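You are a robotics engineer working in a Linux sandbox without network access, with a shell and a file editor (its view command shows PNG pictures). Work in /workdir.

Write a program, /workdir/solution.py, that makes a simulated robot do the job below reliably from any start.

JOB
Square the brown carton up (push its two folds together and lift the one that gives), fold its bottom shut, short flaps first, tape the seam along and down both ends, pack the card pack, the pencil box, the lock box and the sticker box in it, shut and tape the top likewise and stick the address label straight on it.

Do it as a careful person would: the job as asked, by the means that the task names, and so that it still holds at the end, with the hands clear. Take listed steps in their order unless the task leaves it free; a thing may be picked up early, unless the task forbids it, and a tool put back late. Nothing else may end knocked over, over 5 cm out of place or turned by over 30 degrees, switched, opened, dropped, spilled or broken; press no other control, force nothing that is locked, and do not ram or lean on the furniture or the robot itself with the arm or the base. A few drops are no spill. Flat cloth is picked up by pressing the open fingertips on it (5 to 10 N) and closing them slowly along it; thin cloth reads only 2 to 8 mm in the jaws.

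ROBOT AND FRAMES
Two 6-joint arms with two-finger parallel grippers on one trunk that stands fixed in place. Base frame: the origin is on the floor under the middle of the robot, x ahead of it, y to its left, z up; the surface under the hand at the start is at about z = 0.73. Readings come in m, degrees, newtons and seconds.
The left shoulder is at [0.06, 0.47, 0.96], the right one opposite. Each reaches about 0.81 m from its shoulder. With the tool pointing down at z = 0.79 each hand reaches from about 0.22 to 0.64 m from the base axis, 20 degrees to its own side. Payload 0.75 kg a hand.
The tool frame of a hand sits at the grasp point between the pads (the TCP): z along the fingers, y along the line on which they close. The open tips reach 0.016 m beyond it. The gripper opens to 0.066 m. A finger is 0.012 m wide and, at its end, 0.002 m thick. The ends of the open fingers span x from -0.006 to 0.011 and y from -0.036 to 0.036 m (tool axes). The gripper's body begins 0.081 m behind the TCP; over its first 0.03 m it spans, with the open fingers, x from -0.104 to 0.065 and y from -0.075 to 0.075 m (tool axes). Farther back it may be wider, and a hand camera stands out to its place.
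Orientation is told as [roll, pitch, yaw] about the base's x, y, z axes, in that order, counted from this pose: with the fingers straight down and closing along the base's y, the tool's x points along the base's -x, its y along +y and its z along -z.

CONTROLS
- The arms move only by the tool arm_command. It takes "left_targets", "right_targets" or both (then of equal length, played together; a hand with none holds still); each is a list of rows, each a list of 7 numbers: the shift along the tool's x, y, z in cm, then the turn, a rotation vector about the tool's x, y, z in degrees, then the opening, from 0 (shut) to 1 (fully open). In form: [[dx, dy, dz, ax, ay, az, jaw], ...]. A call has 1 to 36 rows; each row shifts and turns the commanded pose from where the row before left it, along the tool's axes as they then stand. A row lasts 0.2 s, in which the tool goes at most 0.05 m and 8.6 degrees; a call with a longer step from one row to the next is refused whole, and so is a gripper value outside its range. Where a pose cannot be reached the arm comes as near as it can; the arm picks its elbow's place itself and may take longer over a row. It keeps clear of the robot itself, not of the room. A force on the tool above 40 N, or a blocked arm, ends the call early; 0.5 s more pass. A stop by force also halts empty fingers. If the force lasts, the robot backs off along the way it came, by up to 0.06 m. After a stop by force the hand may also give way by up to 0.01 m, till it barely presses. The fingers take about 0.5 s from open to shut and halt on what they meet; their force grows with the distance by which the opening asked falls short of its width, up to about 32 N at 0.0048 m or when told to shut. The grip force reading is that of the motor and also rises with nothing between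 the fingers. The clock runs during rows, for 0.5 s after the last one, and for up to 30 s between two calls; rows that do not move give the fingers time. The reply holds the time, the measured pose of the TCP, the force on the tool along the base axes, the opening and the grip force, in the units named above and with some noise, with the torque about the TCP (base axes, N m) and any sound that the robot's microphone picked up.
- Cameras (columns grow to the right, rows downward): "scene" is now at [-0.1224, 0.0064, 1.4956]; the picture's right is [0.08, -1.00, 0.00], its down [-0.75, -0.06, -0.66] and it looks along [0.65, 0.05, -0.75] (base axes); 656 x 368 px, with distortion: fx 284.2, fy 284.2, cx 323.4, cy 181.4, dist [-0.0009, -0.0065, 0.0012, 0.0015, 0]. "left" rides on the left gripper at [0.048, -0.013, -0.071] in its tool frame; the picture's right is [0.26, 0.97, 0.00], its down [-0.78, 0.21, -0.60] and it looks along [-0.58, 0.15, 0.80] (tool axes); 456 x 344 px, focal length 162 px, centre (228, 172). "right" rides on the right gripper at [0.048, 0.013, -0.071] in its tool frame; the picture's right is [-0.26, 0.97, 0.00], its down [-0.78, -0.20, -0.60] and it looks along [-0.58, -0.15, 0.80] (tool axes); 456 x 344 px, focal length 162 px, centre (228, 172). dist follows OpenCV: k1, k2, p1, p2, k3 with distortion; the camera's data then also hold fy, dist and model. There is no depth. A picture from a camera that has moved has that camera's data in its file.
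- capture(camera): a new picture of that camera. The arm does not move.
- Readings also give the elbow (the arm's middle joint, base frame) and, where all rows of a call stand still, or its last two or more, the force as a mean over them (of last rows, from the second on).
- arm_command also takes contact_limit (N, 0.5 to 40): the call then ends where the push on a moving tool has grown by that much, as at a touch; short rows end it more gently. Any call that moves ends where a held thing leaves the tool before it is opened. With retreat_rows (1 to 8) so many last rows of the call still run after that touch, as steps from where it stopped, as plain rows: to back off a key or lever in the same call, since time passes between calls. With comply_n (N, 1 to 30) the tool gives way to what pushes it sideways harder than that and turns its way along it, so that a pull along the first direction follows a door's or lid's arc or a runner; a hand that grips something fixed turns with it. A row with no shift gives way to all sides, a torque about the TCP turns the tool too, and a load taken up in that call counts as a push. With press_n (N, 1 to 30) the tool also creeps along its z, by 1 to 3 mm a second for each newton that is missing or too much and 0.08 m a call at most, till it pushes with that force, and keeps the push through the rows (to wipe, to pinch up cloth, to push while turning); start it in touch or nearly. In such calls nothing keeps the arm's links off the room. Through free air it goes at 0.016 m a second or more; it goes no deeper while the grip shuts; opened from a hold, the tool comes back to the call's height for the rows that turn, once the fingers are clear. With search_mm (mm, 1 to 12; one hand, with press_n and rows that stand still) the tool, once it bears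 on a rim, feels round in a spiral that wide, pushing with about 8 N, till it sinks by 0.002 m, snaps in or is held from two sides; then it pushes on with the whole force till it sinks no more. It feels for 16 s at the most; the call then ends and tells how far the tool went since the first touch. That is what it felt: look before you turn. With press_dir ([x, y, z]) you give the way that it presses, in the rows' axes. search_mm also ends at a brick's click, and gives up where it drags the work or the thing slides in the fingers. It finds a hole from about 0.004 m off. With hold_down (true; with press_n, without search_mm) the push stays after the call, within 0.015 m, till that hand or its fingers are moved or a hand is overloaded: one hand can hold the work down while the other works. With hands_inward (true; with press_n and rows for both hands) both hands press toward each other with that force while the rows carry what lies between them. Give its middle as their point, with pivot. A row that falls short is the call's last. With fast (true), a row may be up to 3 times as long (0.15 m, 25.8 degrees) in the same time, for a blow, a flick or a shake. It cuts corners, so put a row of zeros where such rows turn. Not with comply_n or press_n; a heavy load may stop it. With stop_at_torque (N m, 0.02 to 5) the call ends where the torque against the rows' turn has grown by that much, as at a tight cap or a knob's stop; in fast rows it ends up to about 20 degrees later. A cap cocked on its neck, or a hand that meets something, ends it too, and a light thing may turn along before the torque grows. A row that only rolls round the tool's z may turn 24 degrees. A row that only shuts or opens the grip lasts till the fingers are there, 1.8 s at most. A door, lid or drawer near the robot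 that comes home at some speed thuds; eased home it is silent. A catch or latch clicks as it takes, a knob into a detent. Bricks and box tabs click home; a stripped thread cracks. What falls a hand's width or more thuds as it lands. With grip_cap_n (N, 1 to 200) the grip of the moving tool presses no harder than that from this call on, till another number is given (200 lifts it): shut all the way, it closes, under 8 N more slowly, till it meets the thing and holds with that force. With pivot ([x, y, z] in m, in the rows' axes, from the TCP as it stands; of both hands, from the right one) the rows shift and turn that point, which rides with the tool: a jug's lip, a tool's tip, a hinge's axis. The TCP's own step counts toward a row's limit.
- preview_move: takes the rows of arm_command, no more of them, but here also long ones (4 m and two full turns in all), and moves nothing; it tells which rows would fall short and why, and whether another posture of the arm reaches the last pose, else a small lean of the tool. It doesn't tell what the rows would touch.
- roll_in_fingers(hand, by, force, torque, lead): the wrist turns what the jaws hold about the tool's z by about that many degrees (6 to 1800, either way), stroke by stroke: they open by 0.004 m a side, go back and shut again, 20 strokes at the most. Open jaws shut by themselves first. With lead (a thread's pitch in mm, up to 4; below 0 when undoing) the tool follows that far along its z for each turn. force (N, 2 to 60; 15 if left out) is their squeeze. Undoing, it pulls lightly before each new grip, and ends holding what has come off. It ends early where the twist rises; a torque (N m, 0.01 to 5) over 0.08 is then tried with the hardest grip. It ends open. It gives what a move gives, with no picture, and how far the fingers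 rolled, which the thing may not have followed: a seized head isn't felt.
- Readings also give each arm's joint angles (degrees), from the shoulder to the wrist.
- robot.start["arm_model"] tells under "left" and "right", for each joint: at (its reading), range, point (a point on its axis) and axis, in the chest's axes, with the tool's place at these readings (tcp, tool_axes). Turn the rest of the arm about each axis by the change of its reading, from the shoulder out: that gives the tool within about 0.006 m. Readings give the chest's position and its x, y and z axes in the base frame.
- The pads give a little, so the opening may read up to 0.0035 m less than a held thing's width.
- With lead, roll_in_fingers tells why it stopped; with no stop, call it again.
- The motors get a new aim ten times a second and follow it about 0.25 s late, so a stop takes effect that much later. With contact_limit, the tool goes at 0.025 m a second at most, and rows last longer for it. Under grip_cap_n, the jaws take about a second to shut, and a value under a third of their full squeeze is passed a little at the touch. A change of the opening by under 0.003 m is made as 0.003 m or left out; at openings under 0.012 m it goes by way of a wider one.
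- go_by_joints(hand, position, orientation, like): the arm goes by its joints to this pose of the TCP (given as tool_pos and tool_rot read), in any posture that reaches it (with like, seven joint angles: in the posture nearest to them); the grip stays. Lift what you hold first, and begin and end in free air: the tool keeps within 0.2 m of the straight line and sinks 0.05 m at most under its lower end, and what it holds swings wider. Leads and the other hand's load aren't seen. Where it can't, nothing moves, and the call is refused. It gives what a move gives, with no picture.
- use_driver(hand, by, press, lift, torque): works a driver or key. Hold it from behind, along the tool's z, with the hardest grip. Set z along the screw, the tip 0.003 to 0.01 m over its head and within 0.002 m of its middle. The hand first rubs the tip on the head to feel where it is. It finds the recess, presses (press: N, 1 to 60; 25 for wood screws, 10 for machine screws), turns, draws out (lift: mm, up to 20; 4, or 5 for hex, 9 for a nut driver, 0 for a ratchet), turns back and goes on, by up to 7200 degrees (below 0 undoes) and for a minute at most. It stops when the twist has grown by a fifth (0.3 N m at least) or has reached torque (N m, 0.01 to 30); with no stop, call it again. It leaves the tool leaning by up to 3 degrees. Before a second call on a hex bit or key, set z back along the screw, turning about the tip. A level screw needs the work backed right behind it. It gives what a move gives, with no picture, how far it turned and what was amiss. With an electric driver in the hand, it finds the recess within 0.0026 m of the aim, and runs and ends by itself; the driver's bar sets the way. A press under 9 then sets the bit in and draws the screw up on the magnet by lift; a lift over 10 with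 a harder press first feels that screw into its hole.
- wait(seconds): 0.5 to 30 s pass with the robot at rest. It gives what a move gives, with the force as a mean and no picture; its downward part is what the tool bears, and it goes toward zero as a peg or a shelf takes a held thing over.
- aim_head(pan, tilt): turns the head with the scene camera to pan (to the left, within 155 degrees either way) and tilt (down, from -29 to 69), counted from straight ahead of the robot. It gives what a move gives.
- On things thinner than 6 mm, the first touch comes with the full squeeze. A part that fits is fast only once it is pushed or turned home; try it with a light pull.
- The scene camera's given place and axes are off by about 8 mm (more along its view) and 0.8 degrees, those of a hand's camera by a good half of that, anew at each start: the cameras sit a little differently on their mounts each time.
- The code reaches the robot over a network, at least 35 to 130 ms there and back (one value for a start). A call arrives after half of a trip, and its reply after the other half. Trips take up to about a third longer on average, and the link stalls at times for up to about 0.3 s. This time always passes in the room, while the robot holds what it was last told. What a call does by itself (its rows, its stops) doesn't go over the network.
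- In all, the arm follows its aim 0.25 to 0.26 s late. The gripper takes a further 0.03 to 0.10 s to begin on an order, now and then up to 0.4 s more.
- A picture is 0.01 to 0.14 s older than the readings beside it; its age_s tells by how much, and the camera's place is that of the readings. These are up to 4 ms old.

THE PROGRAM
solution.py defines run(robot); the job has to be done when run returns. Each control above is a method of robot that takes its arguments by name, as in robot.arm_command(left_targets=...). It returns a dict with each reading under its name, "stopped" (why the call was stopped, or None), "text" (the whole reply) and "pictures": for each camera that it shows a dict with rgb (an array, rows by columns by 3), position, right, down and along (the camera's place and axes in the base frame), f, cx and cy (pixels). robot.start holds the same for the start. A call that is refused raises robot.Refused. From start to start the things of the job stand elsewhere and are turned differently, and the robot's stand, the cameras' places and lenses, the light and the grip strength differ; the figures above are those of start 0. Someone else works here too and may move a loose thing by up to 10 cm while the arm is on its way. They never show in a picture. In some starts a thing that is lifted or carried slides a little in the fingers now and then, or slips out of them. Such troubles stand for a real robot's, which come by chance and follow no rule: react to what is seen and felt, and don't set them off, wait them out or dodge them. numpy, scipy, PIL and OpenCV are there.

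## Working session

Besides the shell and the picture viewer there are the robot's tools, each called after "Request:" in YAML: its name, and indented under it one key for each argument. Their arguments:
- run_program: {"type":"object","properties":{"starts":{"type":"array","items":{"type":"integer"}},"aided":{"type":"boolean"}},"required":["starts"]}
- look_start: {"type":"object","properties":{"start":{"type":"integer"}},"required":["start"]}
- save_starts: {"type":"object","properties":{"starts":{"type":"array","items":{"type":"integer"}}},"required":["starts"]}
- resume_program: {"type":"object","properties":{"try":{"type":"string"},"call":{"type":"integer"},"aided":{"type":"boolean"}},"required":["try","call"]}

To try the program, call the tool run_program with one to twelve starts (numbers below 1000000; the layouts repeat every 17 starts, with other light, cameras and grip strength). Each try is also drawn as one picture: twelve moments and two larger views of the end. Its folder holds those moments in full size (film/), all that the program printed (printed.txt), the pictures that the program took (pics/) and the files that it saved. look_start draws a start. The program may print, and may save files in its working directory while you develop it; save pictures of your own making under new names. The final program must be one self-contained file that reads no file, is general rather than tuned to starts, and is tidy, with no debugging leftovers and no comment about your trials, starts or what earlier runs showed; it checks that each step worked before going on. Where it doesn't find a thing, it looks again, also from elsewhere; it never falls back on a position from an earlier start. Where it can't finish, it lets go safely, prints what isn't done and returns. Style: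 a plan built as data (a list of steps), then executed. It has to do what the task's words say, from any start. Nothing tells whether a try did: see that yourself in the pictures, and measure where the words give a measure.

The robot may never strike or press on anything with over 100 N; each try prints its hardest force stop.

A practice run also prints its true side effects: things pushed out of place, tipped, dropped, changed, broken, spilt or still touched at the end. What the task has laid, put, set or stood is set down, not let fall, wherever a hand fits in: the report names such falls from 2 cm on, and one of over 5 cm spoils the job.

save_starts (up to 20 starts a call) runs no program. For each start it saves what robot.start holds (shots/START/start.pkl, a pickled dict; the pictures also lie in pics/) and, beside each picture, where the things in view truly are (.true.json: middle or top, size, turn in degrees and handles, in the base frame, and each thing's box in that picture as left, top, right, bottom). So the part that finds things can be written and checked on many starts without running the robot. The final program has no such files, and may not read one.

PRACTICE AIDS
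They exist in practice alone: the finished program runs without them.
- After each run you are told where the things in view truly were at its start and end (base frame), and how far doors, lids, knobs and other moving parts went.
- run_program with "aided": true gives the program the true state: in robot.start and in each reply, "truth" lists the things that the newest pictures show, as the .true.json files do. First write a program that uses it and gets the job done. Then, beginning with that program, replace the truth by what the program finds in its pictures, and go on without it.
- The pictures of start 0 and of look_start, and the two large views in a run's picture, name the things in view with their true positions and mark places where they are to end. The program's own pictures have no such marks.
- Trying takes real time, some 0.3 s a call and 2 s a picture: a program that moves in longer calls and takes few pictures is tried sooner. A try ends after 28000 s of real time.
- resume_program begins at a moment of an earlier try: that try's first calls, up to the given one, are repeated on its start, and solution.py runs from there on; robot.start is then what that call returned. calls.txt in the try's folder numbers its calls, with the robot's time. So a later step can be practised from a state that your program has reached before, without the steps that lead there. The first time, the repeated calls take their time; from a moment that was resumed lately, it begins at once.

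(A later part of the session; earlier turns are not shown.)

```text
truly, at the start (base frame, m): brown carton middle [0.326, -0.064, 0.732], turned -88.0 degrees; card pack middle [0.43, 0.313, 0.742], turned 121.0 degrees; brown carton inside top [0.286, -0.066, 0.808], turned -88.0 degrees; pencil box middle [0.443, 0.17, 0.739], turned 156.0 degrees; lock box middle [0.32, 0.303, 0.746], turned -75.0 degrees; sticker box middle [0.286, 0.12, 0.744], turned -159.0 degrees; address label middle [0.551, 0.196, 0.806], turned -93.0 degrees; brown carton left wall middle [0.325, -0.034, 0.738], turned to 2.0 degrees (shut 90.0, open 0.0); brown carton left top flap middle [0.404, -0.031, 0.738], turned to 0.0 degrees (shut 90.0, open 0.0); brown carton front top flap middle [0.41, -0.061, 0.732], turned to 0.0 degrees (shut 90.0, open 0.0); brown carton left bottom flap middle [0.245, -0.037, 0.738], turned to 0.0 degrees (shut 90.0, open 0.0); brown carton back wall middle [0.331, -0.214, 0.741], turned to 178.0 degrees (shut 90.0, open 0.0); brown carton front bottom flap middle [0.242, -0.068, 0.732], turned to 0.0 degrees (shut 90.0, open 0.0); brown carton back top flap middle [0.415, -0.211, 0.741], turned to 0.0 degrees (shut 90.0, open 0.0); brown carton back bottom flap middle [0.248, -0.217, 0.741], turned to 0.0 degrees (shut 90.0, open 0.0); label feeder middle [0.604, 0.193, 0.767], turned -93.0 degrees
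truly, at the end (base frame, m): brown carton middle [0.41, -0.02, 0.777], turned -43.0 degrees; address label middle [0.383, -0.053, 0.825], turned -135.0 degrees; red tape gun middle [0.444, -0.38, 0.759], turned 8.0 degrees; brown carton right top flap middle [0.41, -0.126, 0.819], turned to 90.0 degrees (shut 90.0, open 0.0); brown carton back top flap middle [0.336, -0.109, 0.823], turned to 90.2 degrees (shut 90.0, open 0.0); brown carton back wall middle [0.31, -0.137, 0.777], turned to 92.6 degrees (shut 90.0, open 0.0); brown carton right wall middle [0.438, -0.151, 0.777], turned to 87.4 degrees (shut 90.0, open 0.0); brown carton front top flap middle [0.384, -0.048, 0.823], turned to 90.3 degrees (shut 90.0, open 0.0); brown carton left top flap middle [0.311, -0.03, 0.819], turned to 90.0 degrees (shut 90.0, open 0.0); label feeder middle [0.604, 0.193, 0.767], turned -93.0 degrees; brown carton left wall middle [0.282, -0.005, 0.777], turned to 87.4 degrees (shut 90.0, open 0.0)
truly, parts that move: brown carton left wall turns from 90 (shut) to 0 (open) degrees: 2 at the start, 2 to 135 on the way, 87.4 at the end; brown carton left top flap turns from 90 (shut) to 0 (open) degrees: 0 at the start, -1 to 104.8 on the way, 90 at the end; brown carton front top flap turns from 90 (shut) to 0 (open) degrees: 0 at the start, -59.9 to 90.3 on the way, 90.3 at the end; brown carton left bottom flap turns from 90 (shut) to 0 (open) degrees: 0 at the start, -3.6 to 109.1 on the way, 89.7 at the end; brown carton back wall turns from 90 (shut) to 0 (open) degrees: 178 at the start, 45 to 178 on the way, 92.6 at the end; brown carton front bottom flap turns from 90 (shut) to 0 (open) degrees: 0 at the start, -12.6 to 90.3 on the way, 90 at the end; brown carton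 back top flap turns from 90 (shut) to 0 (open) degrees: 0 at the start, -57.5 to 90.3 on the way, 90.2 at the end; brown carton back bottom flap turns from 90 (shut) to 0 (open) degrees: 0 at the start, -12.8 to 90.3 on the way, 90 at the end
The job is done.

start 131: the program ran to its end; ended at 863 s after 482 calls; force stops 1, the hardest at 40 N; side effects: none; picture: runs/146_start131/film.png
truly, at the start (base frame, m): brown carton middle [0.387, -0.075, 0.732], turned -90.0 degrees; card pack middle [0.282, 0.125, 0.742], turned -87.0 degrees; brown carton inside top [0.347, -0.075, 0.808], turned -90.0 degrees; pencil box middle [0.469, 0.301, 0.739], turned 163.0 degrees; lock box middle [0.365, 0.3, 0.746], turned 152.0 degrees; sticker box middle [0.468, 0.176, 0.744], turned 128.0 degrees; address label middle [0.53, 0.16, 0.806], turned -90.0 degrees; brown carton left bottom flap middle [0.307, -0.045, 0.738], turned to 0.0 degrees (shut 90.0, open 0.0); brown carton left wall middle [0.387, -0.045, 0.738], turned to 2.0 degrees (shut 90.0, open 0.0); brown carton front bottom flap middle [0.303, -0.075, 0.732], turned to 0.0 degrees (shut 90.0, open 0.0); brown carton back wall middle [0.387, -0.225, 0.741], turned to 178.0 degrees (shut 90.0, open 0.0); brown carton back bottom flap middle [0.303, -0.225, 0.741], turned to 0.0 degrees (shut 90.0, open 0.0); brown carton left top flap middle [0.467, -0.045, 0.738], turned to 0.0 degrees (shut 90.0, open 0.0); brown carton front top flap middle [0.471, -0.075, 0.732], turned to 0.0 degrees (shut 90.0, open 0.0); label feeder middle [0.583, 0.16, 0.767], turned -90.0 degrees; brown carton back top flap middle [0.471, -0.225, 0.741], turned to 0.0 degrees (shut 90.0, open 0.0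)
truly, at the end (base frame, m): brown carton middle [0.406, 0.01, 0.777], turned -34.0 degrees; address label middle [0.371, -0.037, 0.825], turned -125.0 degrees; red tape gun middle [0.419, -0.472, 0.759], turned 11.0 degrees; brown carton back top flap middle [0.347, -0.089, 0.823], turned to 90.2 degrees (shut 90.0, open 0.0); brown carton back wall middle [0.326, -0.121, 0.777], turned to 92.6 degrees (shut 90.0, open 0.0); brown carton right top flap middle [0.422, -0.095, 0.819], turned to 90.0 degrees (shut 90.0, open 0.0); brown carton right wall middle [0.455, -0.115, 0.777], turned to 87.4 degrees (shut 90.0, open 0.0); brown carton front top flap middle [0.385, -0.021, 0.823], turned to 90.3 degrees (shut 90.0, open 0.0); brown carton left top flap middle [0.31, -0.016, 0.819], turned to 90.0 degrees (shut 90.0, open 0.0); label feeder middle [0.583, 0.16, 0.767], turned -90.0 degrees; brown carton left wall middle [0.277, 0.004, 0.777], turned to 87.4 degrees (shut 90.0, open 0.0)
truly, parts that move: brown carton left bottom flap turns from 90 (shut) to 0 (open) degrees: 0 at the start, -2.9 to 109.6 on the way, 89.7 at the end; brown carton left wall turns from 90 (shut) to 0 (open) degrees: 2 at the start, 2 to 135 on the way, 87.4 at the end; brown carton front bottom flap turns from 90 (shut) to 0 (open) degrees: 0 at the start, -12.8 to 90.3 on the way, 90 at the end; brown carton back wall turns from 90 (shut) to 0 (open) degrees: 178 at the start, 45 to 178 on the way, 92.6 at the end; brown carton back bottom flap turns from 90 (shut) to 0 (open) degrees: 0 at the start, -14.2 to 90.3 on the way, 90 at the end; brown carton left top flap turns from 90 (shut) to 0 (open) degrees: 0 at the start, 0 to 106.6 on the way, 90 at the end; brown carton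 front top flap turns from 90 (shut) to 0 (open) degrees: 0 at the start, -55.7 to 90.3 on the way, 90.3 at the end; brown carton back top flap turns from 90 (shut) to 0 (open) degrees: 0 at the start, -56.6 to 90.2 on the way, 90.2 at the end
The job is done.

start 132: the program ran to its end; ended at 911 s after 498 calls; force stops 0; side effects: none; picture: runs/146_start132/film.png
truly, at the start (base frame, m): brown carton middle [0.345, -0.176, 0.732], turned -77.0 degrees; card pack middle [0.321, 0.011, 0.742], turned -82.0 degrees; brown carton inside top [0.306, -0.185, 0.808], turned -77.0 degrees; pencil box middle [0.429, 0.049, 0.739], turned 82.0 degrees; lock box middle [0.369, 0.176, 0.746], turned -16.0 degrees; sticker box middle [0.507, 0.195, 0.744], turned -141.0 degrees; address label middle [0.527, 0.012, 0.806], turned -66.0 degrees; brown carton back wall middle [0.378, -0.322, 0.741], turned to 178.0 degrees (shut 90.0, open 0.0); brown carton back top flap middle [0.46, -0.303, 0.741], turned to 0.0 degrees (shut 90.0, open 0.0); brown carton front top flap middle [0.426, -0.157, 0.732], turned to 0.0 degrees (shut 90.0, open 0.0); brown carton left wall middle [0.338, -0.147, 0.738], turned to 2.0 degrees (shut 90.0, open 0.0); brown carton left top flap middle [0.416, -0.129, 0.738], turned to 0.0 degrees (shut 90.0, open 0.0); brown carton back bottom flap middle [0.296, -0.341, 0.741], turned to 0.0 degrees (shut 90.0, open 0.0); brown carton front bottom flap middle [0.263, -0.195, 0.732], turned to 0.0 degrees (shut 90.0, open 0.0); brown carton left bottom flap middle [0.26, -0.164, 0.738], turned to 0.0 degrees (shut 90.0, open 0.0); label feeder middle [0.576, 0.034, 0.767], turned -66.0 degrees
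truly, at the end (base frame, m): brown carton middle [0.419, -0.014, 0.777], turned -38.0 degrees; address label middle [0.397, -0.049, 0.825], turned -128.0 degrees; brown carton back top flap middle [0.353, -0.109, 0.823], turned to 90.3 degrees (shut 90.0, open 0.0); brown carton right top flap middle [0.427, -0.12, 0.819], turned to 90.0 degrees (shut 90.0, open 0.0); brown carton back wall middle [0.329, -0.139, 0.777], turned to 92.6 degrees (shut 90.0, open 0.0); brown carton right wall middle [0.458, -0.143, 0.777], turned to 87.4 degrees (shut 90.0, open 0.0); red tape gun middle [0.472, -0.565, 0.759], turned 25.0 degrees; brown carton front top flap middle [0.396, -0.044, 0.823], turned to 90.3 degrees (shut 90.0, open 0.0); brown carton left top flap middle [0.321, -0.033, 0.819], turned to 90.0 degrees (shut 90.0, open 0.0); brown carton left wall middle [0.29, -0.01, 0.777], turned to 87.4 degrees (shut 90.0, open 0.0)
truly, parts that move: brown carton back wall turns from 90 (shut) to 0 (open) degrees: 178 at the start, 45 to 178 on the way, 92.6 at the end; brown carton back top flap turns from 90 (shut) to 0 (open) degrees: 0 at the start, -54.5 to 90.3 on the way, 90.3 at the end; brown carton front top flap turns from 90 (shut) to 0 (open) degrees: 0 at the start, -60.8 to 90.3 on the way, 90.3 at the end; brown carton left wall turns from 90 (shut) to 0 (open) degrees: 2 at the start, 2 to 135 on the way, 87.4 at the end; brown carton left top flap turns from 90 (shut) to 0 (open) degrees: 0 at the start, -0.7 to 110.3 on the way, 90 at the end; brown carton back bottom flap turns from 90 (shut) to 0 (open) degrees: 0 at the start, -11.9 to 90.3 on the way, 90 at the end; brown carton front bottom flap turns from 90 (shut) to 0 (open) degrees: 0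 at the start, -12.6 to 90.3 on the way, 90 at the end; brown carton left bottom flap turns from 90 (shut) to 0 (open) degrees: 0 at the start, -2.1 to 108.1 on the way, 89.7 at the end
The job is done.
```

View /workdir/runs/146_start121/film.png

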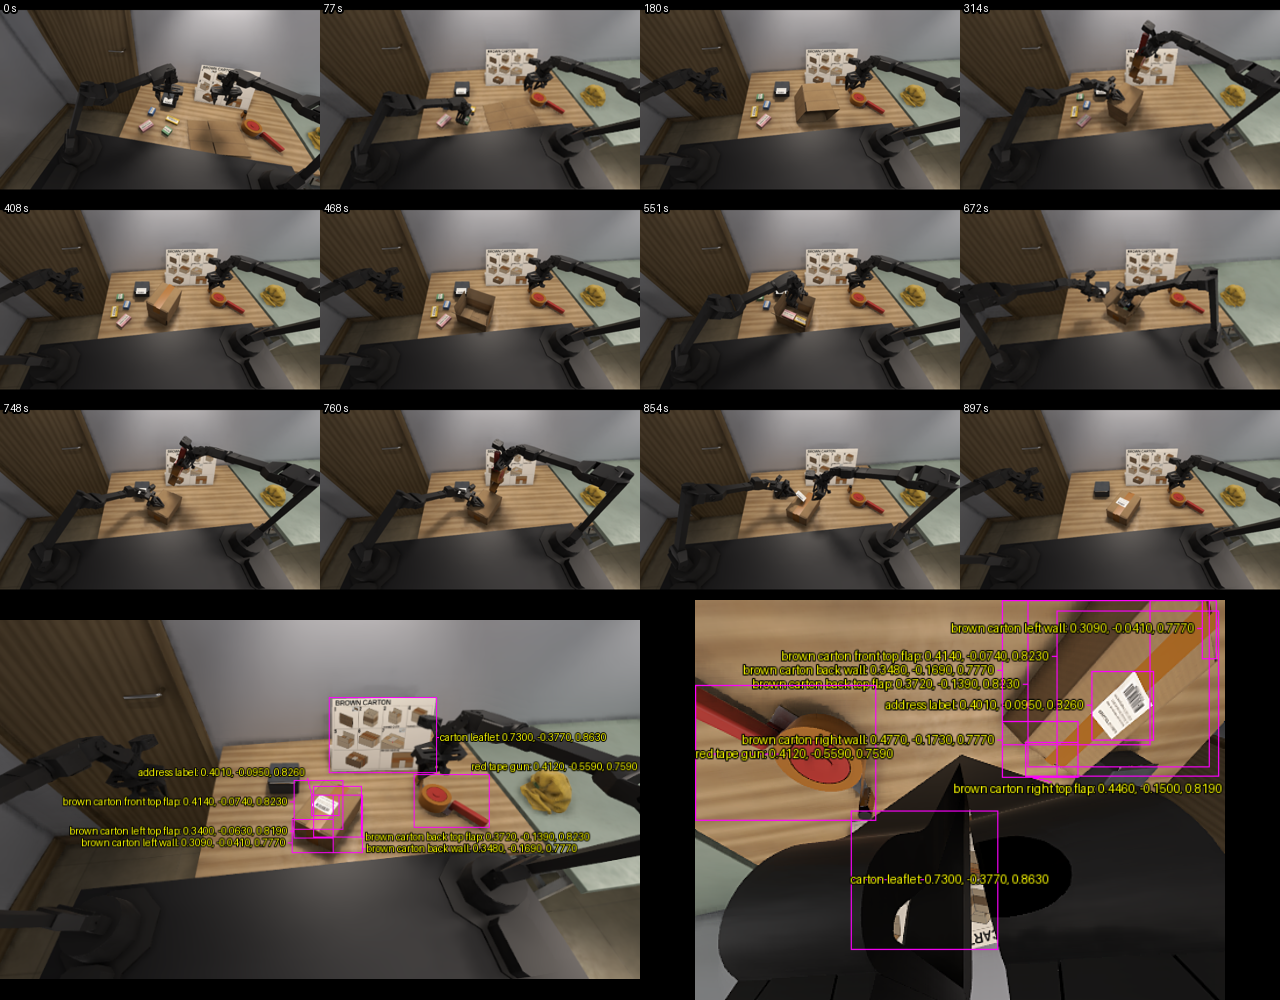

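```bash
cd /workdir && cp solution.py dev/final_146.py && ls runs/146_start121 runs/146_start121/film && cat runs/146_start123/printed.txt
```

```text
runs/146_start121:
calls.txt
film
film.png
pics
printed.txt
solution.py

runs/146_start121/film:
00_0s.png
01_77s.png
02_180s.png
03_314s.png
04_408s.png
05_468s.png
06_551s.png
07_672s.png
08_748s.png
09_760s.png
10_854s.png
11_897s.png
Trouble in the step 'make room': what the left hand carried has slipped out of its fingers
The job is done.
```

```bash
cd /workdir && cat dev/pics.py && ls runs/146_start121/pics | grep png | tr '\n' ' ' && cat src/90_plan.py
```

```text
import sys,glob
from PIL import Image
# pics.py RUNGLOB cam last_n [x0,y0,x1,y1] [cols] [skip]
d=glob.glob('/workdir/runs/'+sys.argv[1])[0]; cam=sys.argv[2]
fs=sorted(glob.glob(f'{d}/pics/*_{cam}.png')) if cam!='film' else sorted(glob.glob(f'{d}/film/*.png'))
sel=sys.argv[3]
fs=fs[-int(sel):] if sel.isdigit() else eval('fs['+sel+']')
box=eval(sys.argv[4]) if len(sys.argv)>4 and sys.argv[4]!='-' else None
cols=int(sys.argv[5]) if len(sys.argv)>5 else min(3,len(fs))
ims=[Image.open(f).crop(box) if box else Image.open(f) for f in fs]
w=min(1400//cols,ims[0].width*4); h=w*ims[0].height//ims[0].width
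W=Image.new('RGB',(w*cols,h*((len(ims)+cols-1)//cols)))
for i,m in enumerate(ims): W.paste(m.resize((w,h),Image.LANCZOS),((i%cols)*w,(i//cols)*h))
W.save('/workdir/v/a.png'); print([f.split('/')[-1] for f in fs],W.size)
000_left.png 000_right.png 000_scene.png 006_scene.png 008_left.png 009_right.png 012_left.png 013_right.png 017_left.png 018_right.png 022_left.png 023_right.png 026_left.png 027_right.png 030_left.png 031_right.png 034_scene.png 035_scene.png 036_left.png 039_left.png 058_scene.png 059_left.png 062_left.png 077_scene.png 078_left.png 079_right.png 086_scene.png 087_left.png 088_right.png 091_scene.png 115_scene.png 116_left.png 117_right.png 119_scene.png 128_scene.png 129_left.png 130_right.png 132_scene.png 165_scene.png 170_scene.png 171_right.png 173_right.png 182_right.png 183_scene.png 184_scene.png 196_right.png 197_scene.png 198_scene.png 237_right.png 240_scene.png 241_left.png 242_right.png 244_scene.png 245_scene.png 246_left.png 247_right.png 249_scene.png 260_scene.png 261_left.png 262_right.png 266_scene.png 272_scene.png 273_left.png 274_right.png 275_scene.png 276_left.png 277_scene.png 278_left.png 281_left.png 290_scene.png 291_right.png 301_left.png 302_scene.png 303_left.png 304_scene.png 305_left.png 307_left.png 314_scene.png 315_right.png 324_left.png 325_scene.png 326_left.png 327_scene.png 328_left.png 331_left.png 342_scene.png 343_right.png 352_left.png 353_scene.png 354_left.png 355_scene.png 356_left.png 358_left.png 367_scene.png 368_right.png 378_left.png 380_scene.png 410_scene.png 415_scene.png 416_right.png 418_right.png 427_right.png 428_scene.png 429_scene.png 440_right.png 441_scene.png 442_scene.png 481_right.png 484_scene.png 485_left.png 486_right.png 488_scene.png 490_left.png 498_scene.png 499_right.png 510_scene.png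 511_left.png 512_right.png 521_scene.png 522_left.png 523_right.png # ---------------------------------------------------------------- the plan

Step = namedtuple("Step", "name action back", defaults=(0,))  # after a trouble the work goes on from so many steps back
PLAN = [
    Step("look over the table", survey),
    Step("choose where to work", choose_spots),
    Step("make room", make_room),
    Step("bring the flat carton into reach", slide_flat),
    Step("square the carton up", square_up, 1),
    Step("stand it bottom up", stand_up),
    Step("fold the bottom's short flaps", fold_short_flaps),
    Step("fold the bottom's long flaps", fold_long_flaps, 1),
    Step("take the tape gun", take_gun),
    Step("tape the bottom", tape),
    Step("put the gun back", put_gun_back),
    Step("check the bottom's strip", check_tape, 3),
    Step("keep the room free", make_room),
    Step("turn the carton over", turn_over),
    Step("spread its long flaps", spread_flaps),
    *(Step("pack the " + name, partial(pack, name=name)) for name in ITEMS),
    Step("fold the top's short flaps", fold_short_flaps),
    Step("fold the top's long flaps", fold_long_flaps, 1),
    Step("take the tape gun again", take_gun),
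    Step("tape the top", tape),
    Step("put the gun away", put_gun_back),
    Step("check the top's strip", check_tape, 3),
    Step("take the label", take_label),
    Step("stick the label on", stick_label, 1),
    Step("rub the label down", rub_label),
]
TRIES = 5


def come_clear(job):
    """A box in a hand goes back to its place. The empty hands draw back, but for a left hand that keeps the flaps shut or has the label."""
    hands = job.hands
    if job.carried and hands.load[job.carried[0]].weight:
        with suppress(Trouble, hands.robot.Refused):
            put_down(job, *job.carried)
    engaged = {"left": job.held_shut or job.label_yaw is not None, "right": False}
    free = [hand for hand in SIDE if not hands.load[hand].weight and not engaged[hand]]
    busy = [hand for hand in free if apart(hands.at(hand), pose_at(hand, REST[hand]))[0] > 0.03]
    if busy:
        with suppress(Trouble, hands.robot.Refused):
            hands.move({hand: hands.at(hand) for hand in busy}, {hand: max(hands.jaw[hand], 0.4) for hand in busy}, hold=2)
            steep = {hand: abs(hands.at(hand)[2, 2]) for hand in busy}
            hands.move({hand: hands.hovering(hand, backed(hands.at(hand), 0.04 * steep[hand]), 0.07 - 0.05 * steep[hand]) for hand in busy}, step=0.012)
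    for hand in busy:
        with suppress(Trouble, hands.robot.Refused):
            hands.rest(hand)


def recover(job):
    come_clear(job)
    if job.carton and not job.held_shut:
        with suppress(Trouble):
            job.find_carton(*job.maybe)


def carry_out(job, at=0):
    """Works through the plan; gives the steps that are not done."""
    troubles = [0] * len(PLAN)
    while at < len(PLAN):
        try:
            PLAN[at].action(job)
            at += 1
        except Exception as trouble:
            print(f"Trouble in the step '{PLAN[at].name}': {trouble}")
            troubles[at] += 1
            if troubles[at] == TRIES:
                break
            recover(job)
            at -= PLAN[at].back
    return PLAN[at:]


def let_go(job):
    """Leaves the table with empty hands."""
    if job.gun_home is not None and job.hands.load["right"].weight == GUN_WEIGHT:
        with suppress(Trouble, job.hands.robot.Refused):
            put_gun_back(job)
    job.held_shut = False
    come_clear(job)


def run(robot):
    job = Job(robot)
    undone = carry_out(job)
    let_go(job)
    print("Not done: " + "; ".join(step.name for step in undone) if undone else "The job is done.")
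```

```bash
cd /workdir && cat > dev/ends.py <<'E'
import sys,glob,cv2,numpy as np
runs=sorted(glob.glob('runs/'+sys.argv[1]),key=lambda r:int(r.split('start')[1]))
tiles=[]
for r in runs:
    f=sorted(glob.glob(r+'/film/*.png'))[-1]
    im=cv2.imread(f); h,w=im.shape[:2]
    c=im[int(h*.40):int(h*.70),int(w*.38):int(w*.62)]
    c=cv2.resize(c,(400,int(400*c.shape[0]/c.shape[1])),interpolation=cv2.INTER_CUBIC)
    cv2.putText(c,r.split('/')[1],(4,16),0,.55,(0,255,255),1)
    tiles.append(c)
while len(tiles)%4: tiles.append(tiles[0]*0)
cv2.imwrite('v/a.png',np.vstack([np.hstack(tiles[i:i+4]) for i in range(0,len(tiles),4)]))
print(im.shape)
E
python3 dev/ends.py '146_*'
```

```text
(400, 640, 3)
```

View /workdir/v/a.png

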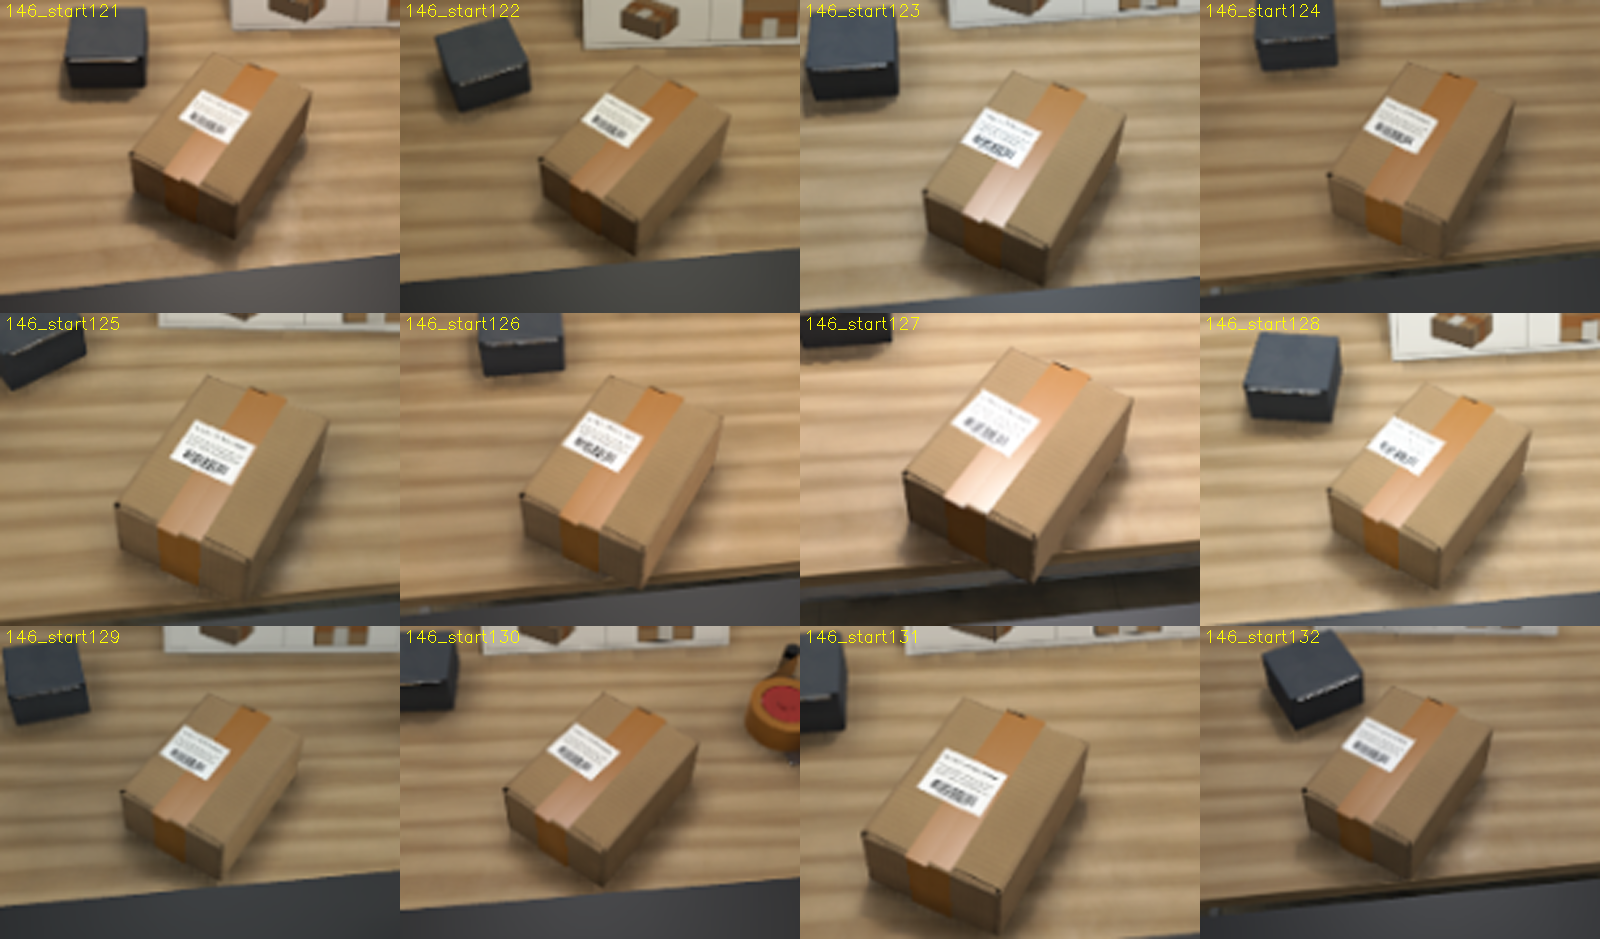

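```bash
cd /workdir && grep -n "def check_tape" -A48 src/76_tape.py; grep -n "capture" runs/146_start121/calls.txt | sed -n 1,200p | awk '{print $1,$2,$3,$4,$5,$6}' | tr '\n' ';' | cut -c1-1500
```

```text
225:def check_tape(job):
226-    hands, place = job.hands, place_of(job.carton)
227-    hands.look_at("right", app(place, [0, -END_WALL, TAIL[1]]), -place[:3, 1])
228-    views = [hands.view(name) for name in ("scene", *SIDE)]
229-    if not job.fit_carton(views, flaps=0.5):
230-        raise Trouble("the carton is not where it was")
231-    tail = LID - np.array([0.012, 0.03, 0.048])
232-    bare = [bare_spots(views, place_of(job.carton), *strip) for strip in ((FAR_WALL, tail), (TOP, 0.96 * SEAM), (NEAR_WALL, tail))]
233-    hands.rest("right")
234-    if any(bare):
235-        raise Trouble(f"the strip has bare places (far end, seam, near end: {bare})")
236-
237-
5:5 5.4 s capture  ;7:7 10.2 s capture  ;8:8 10.2 s capture  ;10:10 13.8 s capture  ;11:11 13.9 s capture  ;14:14 24.3 s capture  ;15:15 24.4 s capture  ;18:18 34.3 s capture  ;19:19 34.4 s capture  ;21:21 39.3 s capture  ;22:22 39.4 s capture  ;24:24 44.4 s capture  ;25:25 44.5 s capture  ;27:27 63.6 s capture  ;28:28 66.2 s capture  ;29:29 66.3 s capture  ;31:31 71.6 s capture  ;47:47 94.2 s capture  ;48:48 94.3 s capture  ;50:50 99.4 s capture  ;63:63 117.4 s capture  ;64:64 117.5 s capture  ;65:65 117.6 s capture  ;70:70 133.8 s capture  ;71:71 133.9 s capture  ;72:72 133.9 s capture  ;74:74 143.5 s capture  ;95:95 179.6 s capture  ;96:96 179.7 s capture  ;97:97 179.8 s capture  ;99:99 183.7 s capture  ;107:107 200.9 s capture  ;108:108 201.0 s capture  ;109:109 201.1 s capture  ;111:111 207.2 s capture  ;139:139 283.1 s capture  ;144:144 292.5 s capture  ;145:145 292.6 s capture  ;147:147 297.9 s capture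  ;155:155 313.8 s capture  ;156:156 313.9 s capture  ;157:157 314.0 s capture  ;169:169 327.3 s capture  ;170:170 327.4 s capture  ;171:171 327.5 s capture  ;207:207 394.0 s capture  ;210:210 403.8 s capture  ;211:211 403.8 s capture  ;212:212 403.9 s capture  ;214:214 406.7 s capture  ;215:215 407.7 s capture  ;216:216 407.8 s capture  ;217:217 407.8 s capture  ;219:219 412.6 s capture  ;229:229 436.7 s capture  ;230:230 436.8 s capture  ;231:231 436.9 s capture  ;235:235 450.1 s capture  ;241:241 467.6 s capture  ;242:242 467.6 s capture  ;243:243 467.7 s capture  ;244
```

```bash
cd /workdir && cat > dev/far.py <<'E'
import sys,glob,cv2,numpy as np,re
runs=sorted(glob.glob('runs/'+sys.argv[1]),key=lambda r:int(r.split('start')[1]))
tiles=[]
for r in runs:
    fs=sorted(glob.glob(r+'/pics/*.png'))
    num=lambda f:int(f.split('/')[-1].split('_')[0]); cam=lambda f:f.split('_')[-1][:-4]
    # a tape check: scene,left,right in a row, coming after a lone right picture taken over the gun's place
    hits=[fs[i+3] for i in range(1,len(fs)-3) if [cam(f) for f in fs[i:i+4]]==['right','scene','left','right'] and num(fs[i])-num(fs[i-1])>20]
    print(r,[h.split('/')[-1] for h in hits])
    for h in hits[:2]:
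        c=cv2.imread(h)[10:230,90:370]
        c=np.clip((c/255.)**0.7*255,0,255).astype('uint8')
        c=cv2.resize(c,(266,209))
        cv2.putText(c,r.split('start')[1]+' '+h.split('/')[-1][:3],(4,16),0,.55,(0,255,255),1)
        tiles.append(c)
while len(tiles)%6: tiles.append(tiles[0]*0)
cv2.imwrite('v/a.png',np.vstack([np.hstack(tiles[i:i+6]) for i in range(0,len(tiles),6)]))
E
python3 dev/far.py '146_*'
```

```text
runs/146_start121 ['242_right.png', '486_right.png']
runs/146_start122 ['310_right.png', '555_right.png']
runs/146_start123 ['246_right.png', '490_right.png']
runs/146_start124 ['273_right.png', '515_right.png']
runs/146_start125 ['259_right.png', '508_right.png']
runs/146_start126 ['264_right.png', '509_right.png']
runs/146_start127 ['219_right.png', '459_right.png']
runs/146_start128 ['245_right.png', '493_right.png']
runs/146_start129 ['241_right.png', '496_right.png']
runs/146_start130 ['230_right.png', '463_right.png']
runs/146_start131 ['242_right.png', '479_right.png']
runs/146_start132 ['260_right.png', '496_right.png']
```

View /workdir/v/a.png

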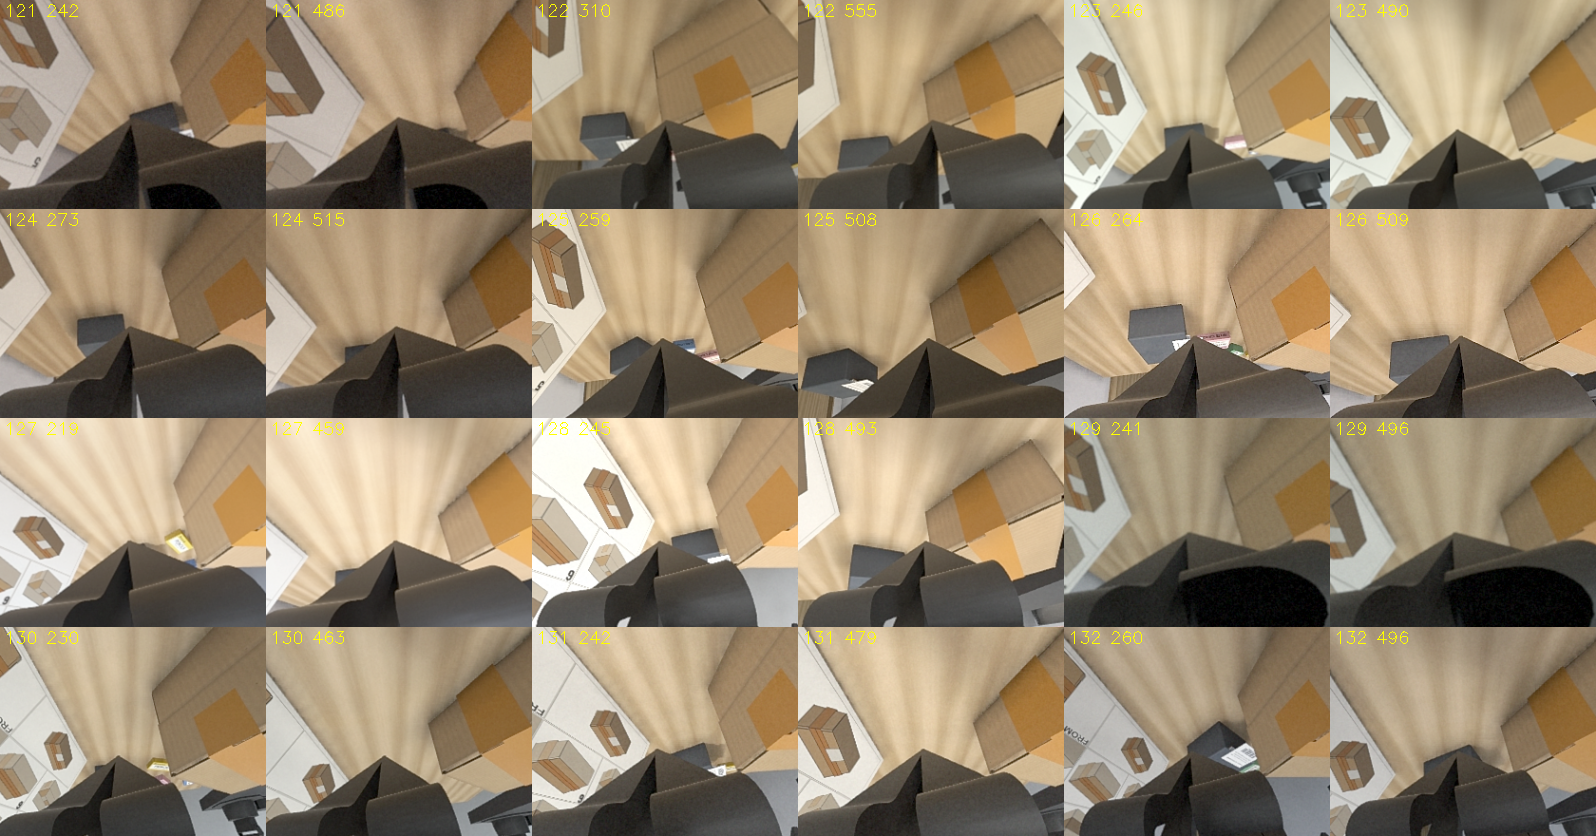

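```bash
cd /workdir && cmp solution.py dev/final_146.py && echo same
```

```text
same
```

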